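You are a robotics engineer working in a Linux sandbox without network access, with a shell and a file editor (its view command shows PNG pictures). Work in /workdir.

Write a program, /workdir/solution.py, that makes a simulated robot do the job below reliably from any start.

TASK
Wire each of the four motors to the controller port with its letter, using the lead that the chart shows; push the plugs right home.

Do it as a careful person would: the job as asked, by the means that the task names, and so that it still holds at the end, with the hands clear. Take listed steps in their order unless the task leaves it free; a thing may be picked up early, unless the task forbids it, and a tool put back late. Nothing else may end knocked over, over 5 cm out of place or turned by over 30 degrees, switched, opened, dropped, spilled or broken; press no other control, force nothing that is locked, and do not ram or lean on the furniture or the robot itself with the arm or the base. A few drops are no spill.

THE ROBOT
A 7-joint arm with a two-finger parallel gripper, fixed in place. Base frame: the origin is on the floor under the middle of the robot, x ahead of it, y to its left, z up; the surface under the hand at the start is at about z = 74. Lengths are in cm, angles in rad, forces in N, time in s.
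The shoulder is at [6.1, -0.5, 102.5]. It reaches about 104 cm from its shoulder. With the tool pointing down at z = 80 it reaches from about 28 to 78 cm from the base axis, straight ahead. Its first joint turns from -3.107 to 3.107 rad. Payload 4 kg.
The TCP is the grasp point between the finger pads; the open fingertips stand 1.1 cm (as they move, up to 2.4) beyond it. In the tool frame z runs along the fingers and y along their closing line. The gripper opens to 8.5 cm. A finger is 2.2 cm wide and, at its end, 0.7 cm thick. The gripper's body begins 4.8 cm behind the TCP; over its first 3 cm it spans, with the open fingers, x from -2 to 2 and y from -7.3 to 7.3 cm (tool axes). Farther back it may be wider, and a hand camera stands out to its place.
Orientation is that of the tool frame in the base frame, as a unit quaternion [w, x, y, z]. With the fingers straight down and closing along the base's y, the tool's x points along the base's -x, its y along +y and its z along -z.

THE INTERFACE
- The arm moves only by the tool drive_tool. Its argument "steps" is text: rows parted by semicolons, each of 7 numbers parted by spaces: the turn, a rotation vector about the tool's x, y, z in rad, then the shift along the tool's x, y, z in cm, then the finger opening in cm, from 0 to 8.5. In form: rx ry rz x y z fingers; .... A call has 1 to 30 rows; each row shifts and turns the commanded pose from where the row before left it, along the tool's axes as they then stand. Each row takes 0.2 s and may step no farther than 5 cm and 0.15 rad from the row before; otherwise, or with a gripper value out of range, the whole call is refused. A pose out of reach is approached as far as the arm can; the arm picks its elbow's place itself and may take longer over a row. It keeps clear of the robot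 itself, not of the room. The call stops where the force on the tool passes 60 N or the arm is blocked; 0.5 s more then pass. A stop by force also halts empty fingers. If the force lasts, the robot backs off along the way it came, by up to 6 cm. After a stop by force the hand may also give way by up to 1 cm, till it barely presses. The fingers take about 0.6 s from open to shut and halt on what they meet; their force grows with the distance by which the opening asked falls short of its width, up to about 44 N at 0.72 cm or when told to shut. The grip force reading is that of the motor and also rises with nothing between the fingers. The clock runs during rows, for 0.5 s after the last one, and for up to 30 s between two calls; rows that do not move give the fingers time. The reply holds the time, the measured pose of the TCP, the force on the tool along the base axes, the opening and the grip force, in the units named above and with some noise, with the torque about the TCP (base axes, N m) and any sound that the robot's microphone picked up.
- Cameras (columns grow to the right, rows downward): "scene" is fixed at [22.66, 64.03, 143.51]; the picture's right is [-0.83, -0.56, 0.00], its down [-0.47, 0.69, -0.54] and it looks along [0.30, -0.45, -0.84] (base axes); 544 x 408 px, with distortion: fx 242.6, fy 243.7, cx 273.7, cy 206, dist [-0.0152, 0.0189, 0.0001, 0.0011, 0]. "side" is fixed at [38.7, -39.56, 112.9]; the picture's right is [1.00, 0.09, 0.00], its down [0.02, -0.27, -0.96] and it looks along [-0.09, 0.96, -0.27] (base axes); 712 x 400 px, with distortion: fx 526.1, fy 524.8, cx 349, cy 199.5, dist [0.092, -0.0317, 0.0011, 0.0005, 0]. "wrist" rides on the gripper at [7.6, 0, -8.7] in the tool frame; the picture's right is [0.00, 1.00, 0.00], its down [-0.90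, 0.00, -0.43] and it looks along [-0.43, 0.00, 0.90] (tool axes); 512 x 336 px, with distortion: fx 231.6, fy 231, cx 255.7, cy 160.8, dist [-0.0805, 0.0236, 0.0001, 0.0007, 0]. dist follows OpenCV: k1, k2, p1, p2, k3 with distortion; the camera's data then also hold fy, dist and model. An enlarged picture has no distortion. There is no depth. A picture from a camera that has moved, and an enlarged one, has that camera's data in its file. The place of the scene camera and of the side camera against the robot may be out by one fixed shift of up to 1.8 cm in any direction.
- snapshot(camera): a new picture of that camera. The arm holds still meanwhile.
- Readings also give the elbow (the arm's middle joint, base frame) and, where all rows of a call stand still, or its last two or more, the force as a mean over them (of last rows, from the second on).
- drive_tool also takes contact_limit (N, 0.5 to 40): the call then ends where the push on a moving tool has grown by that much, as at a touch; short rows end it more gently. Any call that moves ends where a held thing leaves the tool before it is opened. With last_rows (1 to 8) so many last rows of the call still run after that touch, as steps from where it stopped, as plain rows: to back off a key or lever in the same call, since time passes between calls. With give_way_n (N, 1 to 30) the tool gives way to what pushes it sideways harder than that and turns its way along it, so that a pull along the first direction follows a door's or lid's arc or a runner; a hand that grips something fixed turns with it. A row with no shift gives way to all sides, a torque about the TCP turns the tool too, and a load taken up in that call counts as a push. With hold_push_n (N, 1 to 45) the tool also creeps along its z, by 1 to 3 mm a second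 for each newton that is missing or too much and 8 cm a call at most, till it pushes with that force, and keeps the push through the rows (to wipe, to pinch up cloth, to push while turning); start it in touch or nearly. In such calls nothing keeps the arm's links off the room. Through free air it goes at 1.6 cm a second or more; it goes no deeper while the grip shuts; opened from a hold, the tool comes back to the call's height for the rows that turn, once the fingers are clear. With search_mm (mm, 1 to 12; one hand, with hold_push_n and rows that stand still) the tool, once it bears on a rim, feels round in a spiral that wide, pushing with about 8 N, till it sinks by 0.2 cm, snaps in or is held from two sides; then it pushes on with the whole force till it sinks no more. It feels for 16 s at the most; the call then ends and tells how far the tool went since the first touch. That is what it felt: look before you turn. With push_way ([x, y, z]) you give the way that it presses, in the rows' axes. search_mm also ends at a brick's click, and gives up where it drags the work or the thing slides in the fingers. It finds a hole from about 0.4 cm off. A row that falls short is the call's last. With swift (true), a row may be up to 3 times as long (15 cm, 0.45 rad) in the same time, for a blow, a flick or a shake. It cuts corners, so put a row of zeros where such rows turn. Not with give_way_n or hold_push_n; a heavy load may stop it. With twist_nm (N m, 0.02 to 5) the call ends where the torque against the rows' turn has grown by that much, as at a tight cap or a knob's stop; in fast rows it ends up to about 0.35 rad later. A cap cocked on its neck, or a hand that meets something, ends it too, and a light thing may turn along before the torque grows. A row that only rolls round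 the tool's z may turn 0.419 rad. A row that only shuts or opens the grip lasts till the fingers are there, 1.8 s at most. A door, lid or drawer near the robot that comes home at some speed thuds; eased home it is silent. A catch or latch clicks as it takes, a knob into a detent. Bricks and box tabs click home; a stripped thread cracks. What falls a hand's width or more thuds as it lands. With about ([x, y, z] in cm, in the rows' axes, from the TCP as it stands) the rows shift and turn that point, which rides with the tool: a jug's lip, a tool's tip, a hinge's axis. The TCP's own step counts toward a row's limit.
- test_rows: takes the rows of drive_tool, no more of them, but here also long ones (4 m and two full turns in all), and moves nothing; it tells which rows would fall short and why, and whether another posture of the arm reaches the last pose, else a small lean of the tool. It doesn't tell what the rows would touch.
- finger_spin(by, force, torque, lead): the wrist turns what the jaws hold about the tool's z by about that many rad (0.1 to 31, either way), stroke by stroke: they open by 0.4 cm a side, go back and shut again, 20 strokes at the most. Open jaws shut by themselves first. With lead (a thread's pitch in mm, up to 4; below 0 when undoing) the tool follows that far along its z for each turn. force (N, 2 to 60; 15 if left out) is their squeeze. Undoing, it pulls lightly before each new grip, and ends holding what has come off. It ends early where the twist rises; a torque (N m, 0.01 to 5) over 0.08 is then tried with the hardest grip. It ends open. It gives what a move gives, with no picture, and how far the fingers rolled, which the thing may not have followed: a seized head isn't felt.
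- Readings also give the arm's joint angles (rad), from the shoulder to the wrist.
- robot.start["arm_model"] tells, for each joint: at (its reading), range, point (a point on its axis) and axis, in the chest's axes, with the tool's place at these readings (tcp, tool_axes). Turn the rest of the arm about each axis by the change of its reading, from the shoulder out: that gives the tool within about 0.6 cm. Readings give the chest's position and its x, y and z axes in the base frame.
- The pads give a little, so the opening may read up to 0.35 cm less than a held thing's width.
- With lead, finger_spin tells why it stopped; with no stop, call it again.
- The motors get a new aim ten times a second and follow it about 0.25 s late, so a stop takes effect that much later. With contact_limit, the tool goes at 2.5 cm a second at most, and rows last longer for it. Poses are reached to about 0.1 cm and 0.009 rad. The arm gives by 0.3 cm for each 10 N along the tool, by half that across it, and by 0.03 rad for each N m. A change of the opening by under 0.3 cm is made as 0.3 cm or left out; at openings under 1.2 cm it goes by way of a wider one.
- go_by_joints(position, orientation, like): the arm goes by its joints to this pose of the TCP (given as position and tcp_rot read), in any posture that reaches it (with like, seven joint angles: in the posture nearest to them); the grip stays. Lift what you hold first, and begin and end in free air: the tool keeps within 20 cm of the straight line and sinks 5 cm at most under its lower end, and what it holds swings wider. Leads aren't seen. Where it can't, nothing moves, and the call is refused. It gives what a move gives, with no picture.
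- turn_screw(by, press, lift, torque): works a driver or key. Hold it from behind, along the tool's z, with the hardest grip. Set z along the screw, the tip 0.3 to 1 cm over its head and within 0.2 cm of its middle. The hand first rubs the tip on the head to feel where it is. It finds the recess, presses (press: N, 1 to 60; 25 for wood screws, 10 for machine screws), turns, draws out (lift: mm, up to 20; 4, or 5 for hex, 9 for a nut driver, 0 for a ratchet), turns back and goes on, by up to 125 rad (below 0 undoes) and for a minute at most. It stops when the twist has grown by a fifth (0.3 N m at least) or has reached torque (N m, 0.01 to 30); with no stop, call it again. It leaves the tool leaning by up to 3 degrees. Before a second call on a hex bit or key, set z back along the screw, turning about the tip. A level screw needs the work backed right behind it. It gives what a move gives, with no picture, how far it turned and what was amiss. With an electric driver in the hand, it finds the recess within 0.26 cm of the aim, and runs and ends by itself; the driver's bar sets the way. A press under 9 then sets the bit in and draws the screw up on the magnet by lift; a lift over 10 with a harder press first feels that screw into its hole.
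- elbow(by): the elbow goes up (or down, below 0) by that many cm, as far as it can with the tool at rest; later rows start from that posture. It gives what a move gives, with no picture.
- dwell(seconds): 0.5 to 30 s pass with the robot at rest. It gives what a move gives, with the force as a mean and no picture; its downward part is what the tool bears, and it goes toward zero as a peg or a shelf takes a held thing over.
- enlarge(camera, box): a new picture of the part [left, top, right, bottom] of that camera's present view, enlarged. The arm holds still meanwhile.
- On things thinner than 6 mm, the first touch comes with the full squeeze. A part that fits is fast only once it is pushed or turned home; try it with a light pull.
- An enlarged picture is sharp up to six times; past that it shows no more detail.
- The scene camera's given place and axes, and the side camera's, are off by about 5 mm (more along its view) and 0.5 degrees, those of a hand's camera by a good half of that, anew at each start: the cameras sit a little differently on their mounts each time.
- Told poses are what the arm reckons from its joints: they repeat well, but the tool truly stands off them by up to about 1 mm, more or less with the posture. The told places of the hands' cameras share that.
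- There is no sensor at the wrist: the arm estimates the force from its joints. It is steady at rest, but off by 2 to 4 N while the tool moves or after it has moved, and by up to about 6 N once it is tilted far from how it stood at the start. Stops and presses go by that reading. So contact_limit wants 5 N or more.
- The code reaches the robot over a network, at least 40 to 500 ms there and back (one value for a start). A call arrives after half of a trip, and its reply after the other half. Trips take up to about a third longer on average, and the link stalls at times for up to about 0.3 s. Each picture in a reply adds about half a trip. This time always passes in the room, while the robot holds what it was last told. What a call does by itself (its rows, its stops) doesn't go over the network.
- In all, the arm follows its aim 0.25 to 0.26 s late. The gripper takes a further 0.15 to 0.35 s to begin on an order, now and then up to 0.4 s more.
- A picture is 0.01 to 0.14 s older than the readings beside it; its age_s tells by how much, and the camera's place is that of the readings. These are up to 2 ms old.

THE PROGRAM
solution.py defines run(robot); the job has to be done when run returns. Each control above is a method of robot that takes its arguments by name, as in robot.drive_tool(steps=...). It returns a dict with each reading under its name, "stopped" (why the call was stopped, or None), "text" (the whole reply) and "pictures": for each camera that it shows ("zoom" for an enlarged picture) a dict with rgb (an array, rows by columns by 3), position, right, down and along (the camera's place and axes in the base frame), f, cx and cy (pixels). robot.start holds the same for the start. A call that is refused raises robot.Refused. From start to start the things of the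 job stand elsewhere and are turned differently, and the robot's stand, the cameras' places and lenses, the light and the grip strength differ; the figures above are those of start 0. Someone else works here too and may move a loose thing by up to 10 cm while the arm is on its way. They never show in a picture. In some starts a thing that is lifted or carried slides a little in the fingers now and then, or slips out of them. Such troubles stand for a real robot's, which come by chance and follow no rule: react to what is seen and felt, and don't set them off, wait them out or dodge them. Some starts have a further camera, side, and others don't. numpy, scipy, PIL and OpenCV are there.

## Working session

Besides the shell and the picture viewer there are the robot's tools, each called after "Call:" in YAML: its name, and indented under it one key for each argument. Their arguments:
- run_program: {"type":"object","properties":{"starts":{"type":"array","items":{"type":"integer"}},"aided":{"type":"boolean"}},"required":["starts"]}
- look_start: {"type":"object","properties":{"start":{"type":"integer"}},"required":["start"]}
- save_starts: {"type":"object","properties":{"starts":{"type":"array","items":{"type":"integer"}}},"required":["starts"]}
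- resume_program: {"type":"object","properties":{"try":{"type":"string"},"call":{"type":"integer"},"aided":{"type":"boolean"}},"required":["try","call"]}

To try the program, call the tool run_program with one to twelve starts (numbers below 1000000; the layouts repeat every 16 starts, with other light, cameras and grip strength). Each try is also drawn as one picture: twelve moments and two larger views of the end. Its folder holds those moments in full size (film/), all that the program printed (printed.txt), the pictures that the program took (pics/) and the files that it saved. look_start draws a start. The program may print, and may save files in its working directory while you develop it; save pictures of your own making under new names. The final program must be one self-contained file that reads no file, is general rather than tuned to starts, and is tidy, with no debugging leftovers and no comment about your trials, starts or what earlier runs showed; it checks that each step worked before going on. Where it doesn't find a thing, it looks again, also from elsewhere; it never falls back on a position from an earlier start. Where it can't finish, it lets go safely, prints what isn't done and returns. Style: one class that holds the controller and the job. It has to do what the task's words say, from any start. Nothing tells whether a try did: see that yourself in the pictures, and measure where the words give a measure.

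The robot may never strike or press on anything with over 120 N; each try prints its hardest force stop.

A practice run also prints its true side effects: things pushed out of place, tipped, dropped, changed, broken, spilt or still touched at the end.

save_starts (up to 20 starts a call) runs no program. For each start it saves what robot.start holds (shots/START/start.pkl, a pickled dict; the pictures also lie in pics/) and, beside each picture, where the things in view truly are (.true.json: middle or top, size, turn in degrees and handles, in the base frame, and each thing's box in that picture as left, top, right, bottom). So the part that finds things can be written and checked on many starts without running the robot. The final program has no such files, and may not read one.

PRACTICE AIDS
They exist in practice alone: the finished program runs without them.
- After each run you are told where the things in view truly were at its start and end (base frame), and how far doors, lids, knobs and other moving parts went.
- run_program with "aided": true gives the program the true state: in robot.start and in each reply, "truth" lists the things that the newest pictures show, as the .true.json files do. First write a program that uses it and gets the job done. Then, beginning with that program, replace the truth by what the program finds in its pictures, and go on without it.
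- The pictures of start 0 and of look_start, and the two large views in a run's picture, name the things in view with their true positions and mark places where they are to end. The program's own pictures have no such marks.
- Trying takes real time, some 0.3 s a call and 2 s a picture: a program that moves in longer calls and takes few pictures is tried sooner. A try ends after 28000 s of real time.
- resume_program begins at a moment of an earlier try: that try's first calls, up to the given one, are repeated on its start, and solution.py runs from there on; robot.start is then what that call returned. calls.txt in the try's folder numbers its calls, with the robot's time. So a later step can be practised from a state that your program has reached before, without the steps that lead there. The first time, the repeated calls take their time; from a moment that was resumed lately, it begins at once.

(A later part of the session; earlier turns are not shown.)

View /workdir/v/a.png

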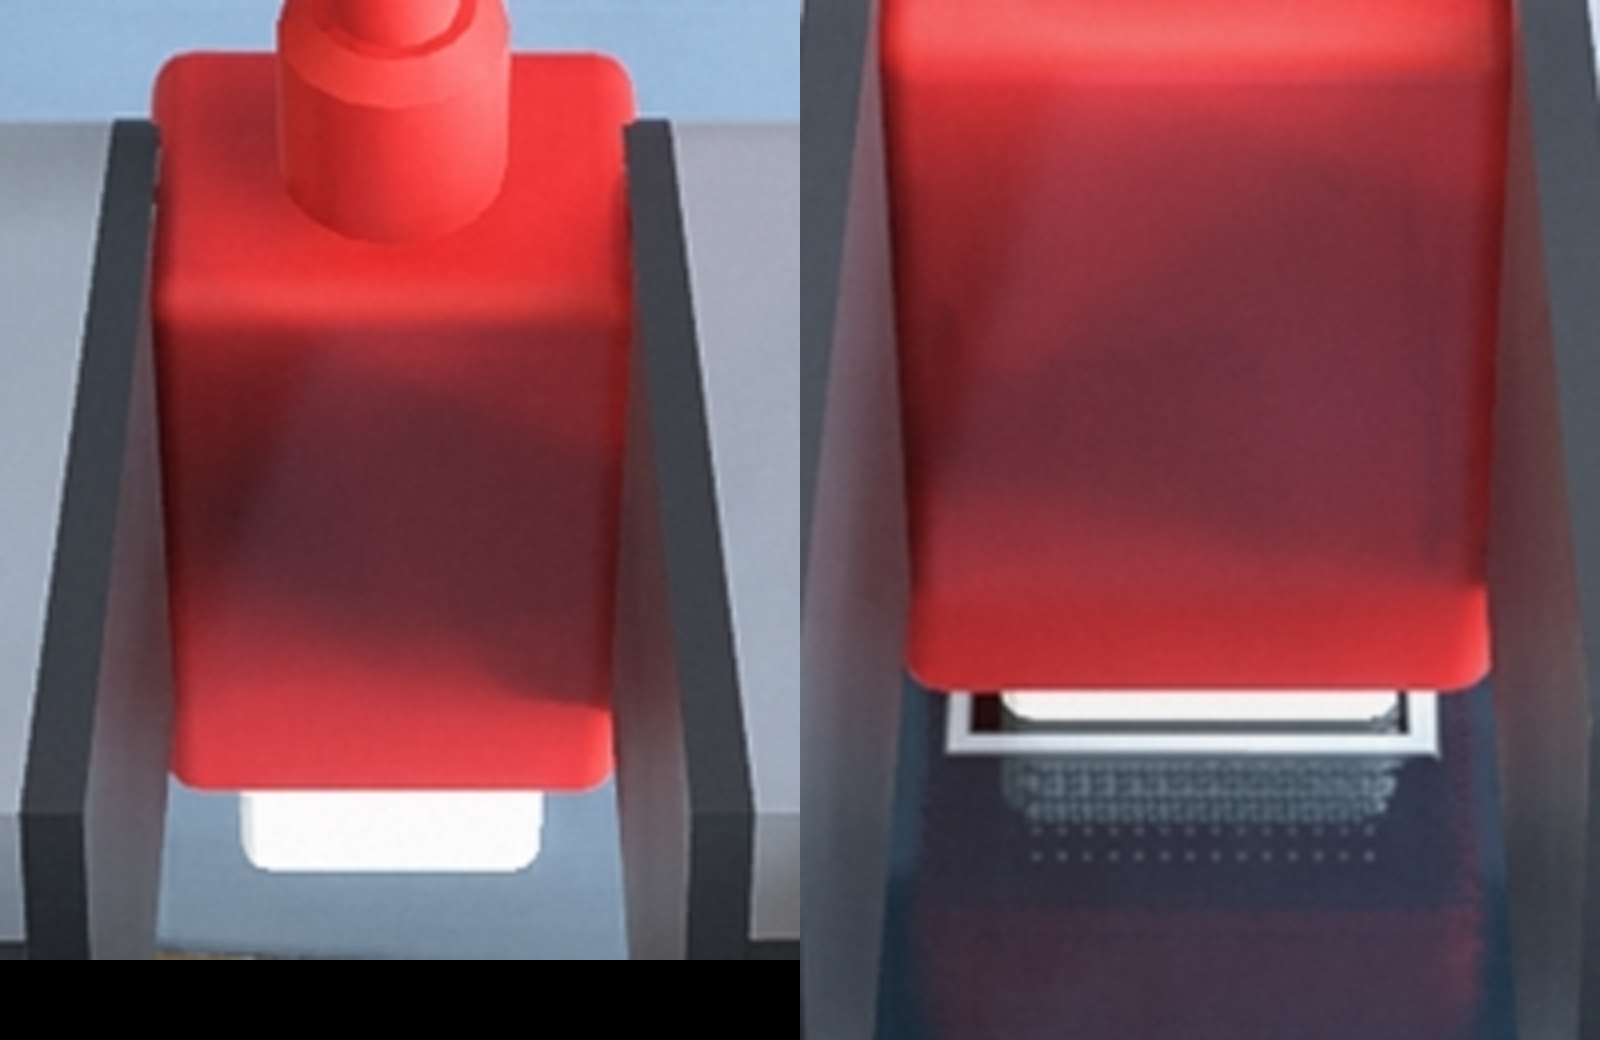

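```bash
cd /workdir && ls -la . src runs && cat src/a_head.py
```

```text
.:
total 72
drwxr-xr-x  8 agent agent 4096 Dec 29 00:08 .
drwxr-xr-x 22 root  root  4096 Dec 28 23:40 ..
-rw-r--r--  1 agent agent  196 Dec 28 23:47 camfix6.pkl
-rw-r--r--  1 agent agent  816 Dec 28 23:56 cstat.py
-rw-r--r--  1 agent agent 3223 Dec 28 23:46 geo.py
-rw-r--r--  1 agent agent 1950 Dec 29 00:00 geo2.py
-rw-r--r--  1 agent agent 2812 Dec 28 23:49 lib0.py
-rw-r--r--  1 agent agent  628 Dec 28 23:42 mont.py
drwxr-xr-x  2 agent agent 4096 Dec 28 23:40 pics
drwxr-xr-x  9 agent agent 4096 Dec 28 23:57 runs
drwxr-xr-x 18 agent agent 4096 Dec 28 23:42 shots
-rw-r--r--  1 agent agent 3970 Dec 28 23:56 solution.py
drwxr-xr-x  2 agent agent 4096 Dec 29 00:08 src
drwxr-xr-x  3 agent agent 4096 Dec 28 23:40 start0
-rw-r--r--  1 agent agent 2176 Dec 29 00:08 t_dims.py
-rw-r--r--  1 agent agent  739 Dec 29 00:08 t_dims2.py
-rw-r--r--  1 agent agent 1145 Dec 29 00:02 t_rail.py
drwxr-xr-x  2 agent agent 4096 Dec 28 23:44 v

runs:
total 36
drwxr-xr-x 9 agent agent 4096 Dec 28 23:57 .
drwxr-xr-x 8 agent agent 4096 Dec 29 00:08 ..
drwxr-xr-x 3 agent agent 4096 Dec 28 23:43 002_start6
drwxr-xr-x 4 agent agent 4096 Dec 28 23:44 003_start6
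drwxr-xr-x 4 agent agent 4096 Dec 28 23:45 004_start6
drwxr-xr-x 4 agent agent 4096 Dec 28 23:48 005_start6
drwxr-xr-x 4 agent agent 4096 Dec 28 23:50 006_start6
drwxr-xr-x 4 agent agent 4096 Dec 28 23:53 007_start6
drwxr-xr-x 4 agent agent 4096 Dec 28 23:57 008_start6

src:
total 28
drwxr-xr-x 2 agent agent  4096 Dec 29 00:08 .
drwxr-xr-x 8 agent agent  4096 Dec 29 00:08 ..
-rw-r--r-- 1 agent agent 12760 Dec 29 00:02 a_head.py
-rw-r--r-- 1 agent agent  3799 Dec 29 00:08 b_plug.py
"""Wires four motors to their controller ports with the leads that the chart shows.

Lengths are in cm, angles in rad, forces in N.  A pose is a pair (position, rotation matrix).
The rail's frame has its origin on the bench below the middle of the row of sockets, x into
the sockets, y to the left and z up.  A plug's frame has its origin in the middle of the face
that the white tip stands on, x along the tip and y across its wide side.
"""
import itertools

import cv2
import numpy as np
from scipy.ndimage import map_coordinates
from scipy.optimize import least_squares, linear_sum_assignment
from scipy.spatial.transform import Rotation

EX, EY, EZ = np.eye(3)

# The rail.
BENCH_Z = 74.0
SOCKETS = np.array([[0.0, y, 3.93] for y in (24.45, 16.5, 6.55, 2.18, -2.18, -6.55, -16.5, -24.45)])
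MOTORS, PORTS = (0, 1, 6, 7), (2, 3, 4, 5)
HOLE = np.array([1.2, 0.65])
RIM = 0.07
MOTOR_LETTER_Z, PORT_LETTER_Z = 1.98, 5.96

# Strokes of the letters in a unit square, y downward.
LETTERS = {
    "X": [(0.1, 0, 0.9, 1), (0.9, 0, 0.1, 1)],
    "Y": [(0.1, 0, 0.5, 0.55), (0.9, 0, 0.5, 0.55), (0.5, 0.55, 0.5, 1)],
    "Z": [(0.05, 0.08, 0.95, 0.08), (0.88, 0.14, 0.12, 0.86), (0.05, 0.92, 0.95, 0.92)],
    "E": [(0.12, 0, 0.12, 1), (0.1, 0.08, 0.95, 0.08), (0.1, 0.5, 0.9, 0.5), (0.1, 0.92, 1, 0.92)],
}

# Lowest hue, highest hue (degrees) and least saturation.
PAINTS = {
    "red": (-22, 8, 0.45),
    "green": (115, 172, 0.4),
    "blue": (213, 240, 0.56),
    "yellow": (42, 75, 0.42),
    "orange": (9, 25, 0.68),
}
COLOURS = ("red", "green", "blue", "yellow")


# ---------------------------------------------------------------------------- geometry

def turn(vector):
    return Rotation.from_rotvec(vector).as_matrix()


def turn_between(a, b):
    """The rotation vector that takes a to b, in a's own axes."""
    return Rotation.from_matrix(a.T @ b).as_rotvec()


def unit(v):
    return v / np.linalg.norm(v)


def wrap(angle, low=-np.pi):
    return (angle - low) % (2 * np.pi) + low


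def heading(v):
    return np.arctan2(v[1], v[0])


def place(pose, points):
    """Points of a pose's own frame, in the frame that the pose is given in."""
    return pose[0] + np.asarray(points, float) @ pose[1].T


def local(pose, points):
    return (np.asarray(points, float) - pose[0]) @ pose[1]


def chain(a, b):
    return place(a, b[0]), a[1] @ b[1]


def inverse(pose):
    return -pose[0] @ pose[1], pose[1].T


def nudged(pose, change):
    """The pose shifted by change[:3] and turned by change[3:6], in its own axes."""
    return chain(pose, (change[:3], turn(change[3:6])))


def hand_down(yaw, lean=0.0):
    """The hand pointing down, its camera behind it, the fingers leaning toward yaw."""
    return turn(yaw * EZ) @ turn(-lean * EY) @ np.diag([-1.0, 1.0, -1.0])


def lattice(*axes):
    return np.stack(np.meshgrid(*axes, indexing="ij"), axis=-1)


# ---------------------------------------------------------------------------- pictures

def project(view, points):
    p = local(view["pose"], points)
    return view["centre"] + view["f"] * p[..., :2] / np.maximum(p[..., 2:], 1e-3)


def rays(view, pixels):
    xy = (np.asarray(pixels, float) - view["centre"]) / view["f"]
    return np.concatenate([xy, np.ones_like(xy[..., :1])], axis=-1) @ view["pose"][1].T


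def on_plane(view, pixels, point, normal):
    """Where the pixels' rays meet a plane."""
    eye, way = view["pose"][0], rays(view, pixels)
    return eye + way * (((point - eye) @ normal) / (way @ normal))[..., None]


def in_view(view, points, margin=0):
    uv = project(view, points)
    size = np.array(view["rgb"].shape[1::-1])
    return np.all((uv >= margin) & (uv <= size - 1 - margin), axis=-1)


def sample(view, image, points, outside=0.0):
    """The image's values where the points appear in it."""
    uv = project(view, points)
    return map_coordinates(image, [uv[..., 1], uv[..., 0]], order=1, cval=outside, output=np.float32)


def hsv_of(view):
    if "hsv" not in view:
        smooth = cv2.GaussianBlur(view["rgb"].astype(np.float32) / 255, (0, 0), 0.8)
        hue, saturation, value = cv2.split(cv2.cvtColor(smooth, cv2.COLOR_RGB2HSV))
        view["hsv"] = (hue + 40) % 360 - 40, saturation, value
    return view["hsv"]


def grey_of(view):
    if "grey" not in view:
        view["grey"] = cv2.GaussianBlur(view["rgb"].astype(np.float32).mean(axis=2), (0, 0), 0.6)
    return view["grey"]


def mask_of(view, paint):
    if paint not in view:
        hue, saturation, value = hsv_of(view)
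        low, high, least = PAINTS[paint]
        view[paint] = ((hue > low) & (hue < high) & (saturation > least) & (value > 0.12)).astype(np.uint8)
    return view[paint]


def blobs(mask, least):
    """Column and row of the pixels of each connected patch with at least so many."""
    count, labels, stats, _ = cv2.connectedComponentsWithStats(mask.astype(np.uint8))
    return [np.argwhere(labels == i)[:, ::-1] for i in range(1, count) if stats[i, cv2.CC_STAT_AREA] >= least]


def long_axis(points):
    return np.linalg.eigh(np.cov(points.T))[1][:, -1]


def disc(diameter):
    size = int(diameter) // 2 * 2 + 1
    return cv2.getStructuringElement(cv2.MORPH_ELLIPSE, (size, size))


# ---------------------------------------------------------------------------- the rail

def rail_from_brackets(view):
    """The rail's rough pose from its four orange motor brackets, or None."""
    corner = np.array([-60.0, -100.0])
    cells = lattice(np.arange(0, 180, 0.5), np.arange(0, 220, 0.5), [BENCH_Z + 2.2])[:, :, 0] + [*corner, 0]
    orange = sample(view, mask_of(view, "orange"), cells)
    area = cv2.GaussianBlur(orange, (0, 0), 4.0)[::2, ::2]
    best = (0.03, None, None)
    for yaw in np.radians(np.arange(0, 180, 1.5)):
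        side = np.array([-np.sin(yaw), np.cos(yaw)])
        score = 1.0
        for y in SOCKETS[list(MOTORS), 1]:
            shift = np.float32([[1, 0, -y * side[1]], [0, 1, -y * side[0]]])
            score = score * cv2.warpAffine(area, shift, area.shape[::-1]) ** 0.25
        if score.max() > best[0]:
            best = (score.max(), yaw, corner + np.unravel_index(score.argmax(), score.shape))
    _, yaw, middle = best
    if middle is None:
        return None
    if np.cos(yaw - heading(middle)) < 0:
        yaw = wrap(yaw + np.pi)
    rotation = turn(yaw * EZ)
    return np.array([*middle, BENCH_Z]) - 1.8 * rotation[:, 0], rotation


def face_points(middle, rotation, right, down):
    """A grid on an upright face, laid out as one sees it from in front."""
    d, r = np.meshgrid(down, right, indexing="ij")
    return middle - r[..., None] * rotation[:, 1] - d[..., None] * rotation[:, 2]


def find_socket(view, middle, rotation, is_motor, reach):
    """The pixel of a socket's middle and its width on the expected face, or None."""
    step = 0.025
    half = HOLE / 2 + 0.22
    right, down = np.arange(-half[0], half[0], step) + step / 2, np.arange(-half[1], half[1], step) + step / 2
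    beyond = np.maximum(np.abs(right)[None] - HOLE[0] / 2, np.abs(down)[:, None] - HOLE[1] / 2)
    shades = (0.0, 0.55, 1.0) if is_motor else (0.0, 1.0, 0.25)
    template = np.select([beyond < 0, beyond < RIM], shades[:2], shades[2]).astype(np.float32)
    cells = int(reach / step)
    wide = [np.arange(-cells, len(a) + cells) * step + a[0] for a in (right, down)]
    grey = grey_of(view)
    patch = sample(view, grey, face_points(middle, rotation, *wide))
    match = cv2.matchTemplate(*(cv2.GaussianBlur(i, (0, 0), 1.8) for i in (patch, template)), cv2.TM_CCOEFF_NORMED)
    row, column = np.unravel_index(match.argmax(), match.shape)
    middle = face_points(middle, rotation, [(column - cells) * step], [(row - cells) * step])[0, 0]
    outline = face_points(middle, rotation, right[[0, -1]], down[[0, -1]])
    if match.max() < 0.62 or not in_view(view, outline).all():
        return None
    across = np.arange(-0.14, 0.14, 0.005)
    edges = np.zeros((2, 2))
    for axis, (side, sign) in itertools.product((0, 1), enumerate((-1, 1))):
        spans = [np.linspace(-0.35, 0.35, 25) * HOLE[1 - axis]] * 2
        spans[axis] = sign * (HOLE[axis] / 2 + across)
        profile = sample(view, grey, face_points(middle, rotation, *spans)).mean(axis=axis)
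        dark = profile[:12].min()
        level = dark + (0.3 if is_motor else 0.5) * (profile.max() - dark)
        k = max(1, np.argmax(profile > level))
        edges[axis, side] = sign * (HOLE[axis] / 2 + np.interp(level, profile[k - 1:k + 1], across[k - 1:k + 1]))
    size = edges[:, 1] - edges[:, 0]
    if np.any(np.abs(size - HOLE) > 0.2):
        return None
    middle = face_points(middle, rotation, [edges[0].mean()], [edges[1].mean()])[0, 0]
    return project(view, middle), size[0]


# ---------------------------------------------------------------------------- reading

def letter_scores(ink):
    """How well a tight cut-out of one character fits each of the LETTERS."""
    size = 40
    shape = cv2.GaussianBlur(cv2.resize(ink.astype(np.float32), (size, size)), (0, 0), 2)
    scores = []
    for strokes in LETTERS.values():
        drawn = np.zeros((size, size), np.float32)
        for stroke in np.int32(np.array(strokes) * (size - 1)):
            cv2.line(drawn, stroke[:2], stroke[2:], 1.0, 7)
        scores.append(np.corrcoef(shape.ravel(), cv2.GaussianBlur(drawn, (0, 0), 2).ravel())[0, 1])
    return np.nan_to_num(scores)


def read_last_letter(patch):
    """Letter scores of the last bright character that stands free in an upright patch."""
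    dark, bright = np.percentile(patch, (10, 98))
    ink = patch > dark + 0.55 * (bright - dark)
    height, width = ink.shape
    marks = [b for b in blobs(ink, 20) if np.ptp(b[:, 1]) > 0.15 * height
             and b.min() > 0 and b[:, 0].max() < width - 1 and b[:, 1].max() < height - 1]
    if not marks:
        return np.zeros(len(LETTERS))
    last = max(marks, key=lambda b: b[:, 0].max())
    (left, top), (right, bottom) = last.min(axis=0), last.max(axis=0)
    return letter_scores(ink[top:bottom + 1, left:right + 1])


def assign_letters(scores):
    """A different letter for each row of scores, or None unless the reading is clear."""
    scores = np.array(scores)
    rows, columns = linear_sum_assignment(-scores)
    chosen = scores[rows, columns]
    clear = (chosen > 0.55) & (chosen >= scores.max(axis=1))
    if clear.sum() < len(rows) - 1:
        return None
    return [list(LETTERS)[c] for c in columns]


def chart_bars(view, rail):
    """The two end pixels of each colour's line on the chart, left end first, or None."""
    leftward = unit(np.subtract(*project(view, place(rail, [[20, 5, 10], [20, -5, 10]]))))
    choices = []
    for colour in COLOURS:
        bars = []
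        for pixels in blobs(cv2.morphologyEx(mask_of(view, colour), cv2.MORPH_CLOSE, disc(3)), 60):
            middle, axis = pixels.mean(axis=0), long_axis(pixels)
            axis = axis * np.sign(axis @ leftward)
            along, across = (pixels - middle) @ axis, (pixels - middle) @ [-axis[1], axis[0]]
            ground = local(rail, on_plane(view, middle, rail[0], EZ))
            behind_rail = ground[0] > 8 or rays(view, middle)[2] > 0
            if behind_rail and np.ptp(along) > max(40, 6 * np.ptp(across)):
                bars.append(middle + np.outer([along.max(), along.min()], axis))
        choices.append(bars)

    def disorder(bars):
        ways = np.array([b[0] - b[1] for b in bars])
        offsets = np.array([b.mean(axis=0) for b in bars]) @ unit(ways.mean(axis=0))
        return (np.abs(ways - ways.mean(axis=0)).max() + offsets.std()) / np.linalg.norm(ways.mean(axis=0))

    best = min(itertools.product(*choices), key=disorder, default=None)
    return best if best is not None and disorder(best) < 0.6 else None


def read_chart_row(view, left, right):
    """Mean letter scores of the two name plates at the ends of a line of the chart."""
    length = np.linalg.norm(right - left)
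    axis = (right - left) / length
    frame = np.array([axis, [-axis[1], axis[0]]]) * length
    grey = grey_of(view)
    scores = []
    for end, span in ((left, (-0.8, 0.0)), (right, (0.0, 0.9))):
        cells = lattice(np.arange(-0.1, 0.1, 0.003), np.arange(*span, 0.003))[..., ::-1]
        uv = end + cells @ frame
        patch = map_coordinates(grey, [uv[..., 1], uv[..., 0]], order=3, mode="nearest")
        dark = patch < np.mean(np.percentile(patch, (10, 97)))
        plate = max(blobs(dark, 1), key=len, default=np.zeros((1, 2), int))
        inside = np.zeros(patch.shape, np.uint8)
        cv2.fillConvexPoly(inside, cv2.convexHull(np.int32(plate)), 1)
        inside = cv2.erode(inside, disc(5)) > 0
        scores.append(read_last_letter(np.where(inside, patch, np.percentile(patch, 10))))
    return np.max(scores, axis=0)
```

```bash
cd /workdir && cat src/b_plug.py && cat lib0.py && cat solution.py
```

```text
# ---------------------------------------------------------------------------- plugs

BODY = np.array([2.6, 1.6, 1.2])
BEVEL = 0.12
TIP = np.array([0.9, 1.1, 0.55])
BODY_MIDDLE = np.array([-BODY[0] / 2, 0.0, 0.0])
SLEEVE = 0.7


def box_points(low, high, step):
    return lattice(*(np.linspace(a, b, int(np.ceil((b - a) / step)) + 1) for a, b in zip(low, high))).reshape(-1, 3)


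def edge_distance(view, colour):
    """Each pixel's distance from the edge of what has that colour, below zero inside."""
    key = colour, "distance"
    if key not in view:
        mask = cv2.morphologyEx(mask_of(view, colour), cv2.MORPH_CLOSE, disc(3))
        outside, inside = (cv2.distanceTransform(m, cv2.DIST_L2, cv2.DIST_MASK_PRECISE) for m in (1 - mask, mask))
        view[key] = cv2.GaussianBlur(np.clip(np.where(mask, 0.5 - inside, outside - 0.5), -200, 200), (0, 0), 0.8)
    return view[key]


def plug_outline(view, plug):
    """Points of the plug's own frame on the outline of its body, where the view can show it."""
    eye = local(plug, view["pose"][0])
    core = BODY / 2 - BEVEL
    points = []
    for axis, signs in itertools.product(range(3), itertools.product((-1, 1), repeat=2)):
        others = [(axis + 1) % 3, (axis + 2) % 3]
        facing = np.array(signs) * (eye - BODY_MIDDLE)[others] > core[others]
        if facing[0] != facing[1]:
            edge = np.zeros((int(core[axis] * 12), 3))
            edge[:, others] = np.array(signs) * core[others]
            edge[:, axis] = np.linspace(-0.95, 0.95, len(edge)) * core[axis]
            normal = unit(np.cross(np.eye(3)[axis], edge[0] + BODY_MIDDLE - eye))
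            points.append(edge + BODY_MIDDLE + BEVEL * normal * np.sign(normal @ edge[0]))
    points = np.concatenate(points)
    sight = (points - eye) / np.linalg.norm(points - eye, axis=1, keepdims=True)

    def miss(spots):
        return np.linalg.norm(np.cross(spots[None] - eye, sight[:, None]), axis=2).min(axis=1)

    free = miss(np.outer(np.linspace(0, -2.5, 14) - BODY[0], EX)) > 0.42
    if eye[0] > 0:
        free &= miss(box_points([0, -TIP[1] / 2, -TIP[2] / 2], [TIP[0], TIP[1] / 2, TIP[2] / 2], 0.15)) > 0.14
    return points[free & in_view(view, place(plug, points), 2)]


def fit_plug(views, colour, guess, spread, scales=(0.3, 0.1, 0.03)):
    """The plug's pose that best fits the views, and the share of its outline that they bear out.

    spread is how far the guess may be out: shifts and turns of the body's middle, in its own axes.
    """
    spread = np.array(spread)
    middle = chain(guess, (BODY_MIDDLE, np.eye(3)))

    def pose_at(change):
        return chain(nudged(middle, change), (-BODY_MIDDLE, np.eye(3)))

    def gaps(change, outlines):
        plug = pose_at(change)
        return np.concatenate([
            sample(view, edge_distance(view, colour), place(plug, outline), 50.0).astype(float)
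            * local(view["pose"], middle[0])[2] / view["f"] for view, outline in zip(views, outlines)])

    def residuals(change, outlines, scale):
        gap = gaps(change, outlines) / scale
        return np.concatenate([gap / np.sqrt(1 + 0.5 * gap ** 2), change / spread])

    change = np.zeros(6)
    for scale in scales:
        outlines = [plug_outline(view, pose_at(change)) for view in views]
        if sum(map(len, outlines)) < 12:
            return guess, 0.0
        change = least_squares(residuals, change, args=(outlines, scale), max_nfev=15, x_scale=spread,
                               jac=lambda x, *rest: slopes(residuals, x, rest)).x
    return pose_at(change), float(np.mean(np.exp(-(gaps(change, outlines) / 0.06) ** 2)))


def slopes(function, x, rest, step=2e-3):
    here = function(x, *rest)
    return np.stack([(function(x + step * e, *rest) - here) / step for e in np.eye(len(x))], axis=1)

import numpy as np, cv2, pickle
from scipy.spatial.transform import Rotation as Rot
def q2R(q): return Rot.from_quat([q[1],q[2],q[3],q[0]]).as_matrix()
def R2q(R):
    x,y,z,w=Rot.from_matrix(R).as_quat(); return [w,x,y,z]
def tool_R(yaw,pitch=0.0):
    R0=np.diag([-1.,1,-1])
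    return Rot.from_euler('z',yaw).as_matrix()@Rot.from_euler('y',-pitch).as_matrix()@R0
class Arm:
    def __init__(s,robot):
        s.r=robot; s.last=robot.start; s.w=8.5; s.sync()
    def sync(s):
        s.p=np.array(s.last['position'],float); s.R=q2R(s.last['tcp_rot'])
    def rows(s,p,R,w,step=4.0,turn=0.14):
        p=np.array(p,float); rv=Rot.from_matrix(s.R.T@R).as_rotvec()
        n=int(max(1,np.ceil(np.linalg.norm(p-s.p)/step),np.ceil(np.linalg.norm(rv)/turn)))
        out=[]; Rc=s.R.copy(); dR=Rot.from_rotvec(rv/n).as_matrix()
        for i in range(n):
            d=Rc.T@(p-s.p)/n; out.append([*(rv/n),*d,w]); Rc=Rc@dR
        return out
    def go(s,p,R=None,w=None,step=4.0,**kw):
        R=s.R if R is None else R
        s.w=s.w if w is None else w
        rows=s.rows(p,R,s.w,step)
        for i in range(0,len(rows),30):
            s.last=s.r.drive_tool(steps='; '.join(' '.join('%.5f'%v for v in r) for r in rows[i:i+30]),**kw)
            if s.last['stopped']: break
        print('go',np.round(p,2),'->',s.last['position'],s.last['tcp_rot'],s.last['force'],s.last['width'],s.last['stopped'],list(s.last.get('pictures',{})))
        if s.last['stopped']: s.sync()
        else: s.p=np.array(p,float); s.R=R
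        return s.last
def proj(pic,P):
    d=np.array(P)-pic['position']; z=d@pic['along']
    x,y=d@pic['right']/z,d@pic['down']/z
    k=pic.get('dist',[0,0,0,0,0]); r2=x*x+y*y; g=1+k[0]*r2+k[1]*r2*r2
    return np.array([pic['cx']+pic['f']*x*g,pic['cy']+pic.get('fy',pic['f'])*y*g])
def zoom(a,P,hw):
    robot=a.r; W=robot.start['pictures']['wrist']
    pic=dict(W); R=q2R(a.last['tcp_rot']); p=np.array(a.last['position'])
    R0=q2R(robot.start['tcp_rot']); p0=np.array(robot.start['position'])
    pic['position']=p+R@R0.T@(W['position']-p0)
    for k in ('right','down','along'): pic[k]=R@R0.T@W[k]
    u,v=proj(pic,P); hh=hw*0.65
    u=np.clip(u,hw,512-hw); v=np.clip(v,hh,336-hh)
    return robot.enlarge(camera='wrist',box=[int(u-hw),int(v-hh),int(u+hw),int(v+hh)])['pictures']['zoom']
def show(r): print('   ',r['text'].replace('\n',' | ').split('joint angles')[0], [l for l in r['text'].split('\n')[7:] if not l.startswith(('chest','elbow','joint','truth'))])
def show(r): print('   ',[l for l in r['text'].split('\n') if not l.startswith(('chest','elbow','joint','truth','tcp_rot','width'))])
def plugs(a,col):
    a.r.snapshot(camera='side')
    r=a.r.snapshot(camera='side')
    return [(t['centre'],t['yaw'],t['tilt'],t['foot_top_z']) for t in r['truth'] if t['name']==col+' plug']
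import numpy as np, cv2, pickle
from scipy.spatial.transform import Rotation as Rot
def q2R(q): return Rot.from_quat([q[1],q[2],q[3],q[0]]).as_matrix()
def R2q(R):
    x,y,z,w=Rot.from_matrix(R).as_quat(); return [w,x,y,z]
def tool_R(yaw,pitch=0.0):
    R0=np.diag([-1.,1,-1])
    return Rot.from_euler('z',yaw).as_matrix()@Rot.from_euler('y',-pitch).as_matrix()@R0
class Arm:
    def __init__(s,robot):
        s.r=robot; s.last=robot.start; s.w=8.5; s.sync()
    def sync(s):
        s.p=np.array(s.last['position'],float); s.R=q2R(s.last['tcp_rot'])
    def rows(s,p,R,w,step=4.0,turn=0.14):
        p=np.array(p,float); rv=Rot.from_matrix(s.R.T@R).as_rotvec()
        n=int(max(1,np.ceil(np.linalg.norm(p-s.p)/step),np.ceil(np.linalg.norm(rv)/turn)))
        out=[]; Rc=s.R.copy(); dR=Rot.from_rotvec(rv/n).as_matrix()
        for i in range(n):
            d=Rc.T@(p-s.p)/n; out.append([*(rv/n),*d,w]); Rc=Rc@dR
        return out
    def go(s,p,R=None,w=None,step=4.0,**kw):
        R=s.R if R is None else R
        s.w=s.w if w is None else w
        rows=s.rows(p,R,s.w,step)
        for i in range(0,len(rows),30):
            s.last=s.r.drive_tool(steps='; '.join(' '.join('%.5f'%v for v in r) for r in rows[i:i+30]),**kw)
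            if s.last['stopped']: break
        print('go',np.round(p,2),'->',s.last['position'],s.last['tcp_rot'],s.last['force'],s.last['width'],s.last['stopped'],list(s.last.get('pictures',{})))
        if s.last['stopped']: s.sync()
        else: s.p=np.array(p,float); s.R=R
        return s.last
def proj(pic,P):
    d=np.array(P)-pic['position']; z=d@pic['along']
    x,y=d@pic['right']/z,d@pic['down']/z
    k=pic.get('dist',[0,0,0,0,0]); r2=x*x+y*y; g=1+k[0]*r2+k[1]*r2*r2
    return np.array([pic['cx']+pic['f']*x*g,pic['cy']+pic.get('fy',pic['f'])*y*g])
def zoom(a,P,hw):
    robot=a.r; W=robot.start['pictures']['wrist']
    pic=dict(W); R=q2R(a.last['tcp_rot']); p=np.array(a.last['position'])
    R0=q2R(robot.start['tcp_rot']); p0=np.array(robot.start['position'])
    pic['position']=p+R@R0.T@(W['position']-p0)
    for k in ('right','down','along'): pic[k]=R@R0.T@W[k]
    u,v=proj(pic,P); hh=hw*0.65
    u=np.clip(u,hw,512-hw); v=np.clip(v,hh,336-hh)
    return robot.enlarge(camera='wrist',box=[int(u-hw),int(v-hh),int(u+hw),int(v+hh)])['pictures']['zoom']
def show(r): print('   ',r['text'].replace('\n',' | ').split('joint angles')[0], [l for l in r['text'].split('\n')[7:] if not l.startswith(('chest','elbow','joint','truth'))])
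def show(r): print('   ',[l for l in r['text'].split('\n') if not l.startswith(('chest','elbow','joint','truth','tcp_rot','width'))])
def plugs(a,col):
    a.r.snapshot(camera='side')
    r=a.r.snapshot(camera='side')
    return [(t['centre'],t['yaw'],t['tilt'],t['foot_top_z']) for t in r['truth'] if t['name']==col+' plug']
def run(robot):
    a=Arm(robot)
    def rep(): print('      ',a.last['joint angles'],a.last.get("joints allow a turn about the tool's z of"),a.last['elbow'])
    a.go([48,0,100],tool_R(0,0.25)); rep()
    def test(p,R):
        r=robot.test_rows(steps='; '.join(' '.join('%.4f'%v for v in r) for r in a.rows(p,R,8.5,step=20,turn=0.6)))
        print('TEST',r)
    test([48,0,80],tool_R(1.5,0.25)); test([48,0,80],tool_R(-1.8,0.25)); test([95,0,80],tool_R(0,0.25)); test([81,0,80],tool_R(0,0))
    for y in (-0.6,-1.0,-1.4,-1.8,0): a.go([45,0,90],tool_R(y,0.25)); rep()
    a.go([45,0,108],tool_R(0,0.25)); rep()
    j=list(a.last['joint angles']); j[4]=j[4]+np.pi if j[4]<0 else j[4]-np.pi; j[5]=-j[5]; j[6]=j[6]+np.pi if j[6]<0 else j[6]-np.pi
    a.last=robot.go_by_joints(position=list(a.p),orientation=R2q(a.R),like=j); print(a.last['text']); a.sync()
    for p,y in (([45,0,90],0),([45,0,85],1.5),([45,0,85],2.6),([45,0,85],0),([45,0,85],-1.5),([45,0,85],-2.6),([45,0,85],0),([48,-30,85],0),([48,30,85],0),([48,30,85],-1.5),([70,30,95],0),([48,-30,95],1.2),([35,0,85],0),([35,0,105],0)): a.go(p,tool_R(y,0.25)); rep()
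    robot.snapshot(camera='side')
```

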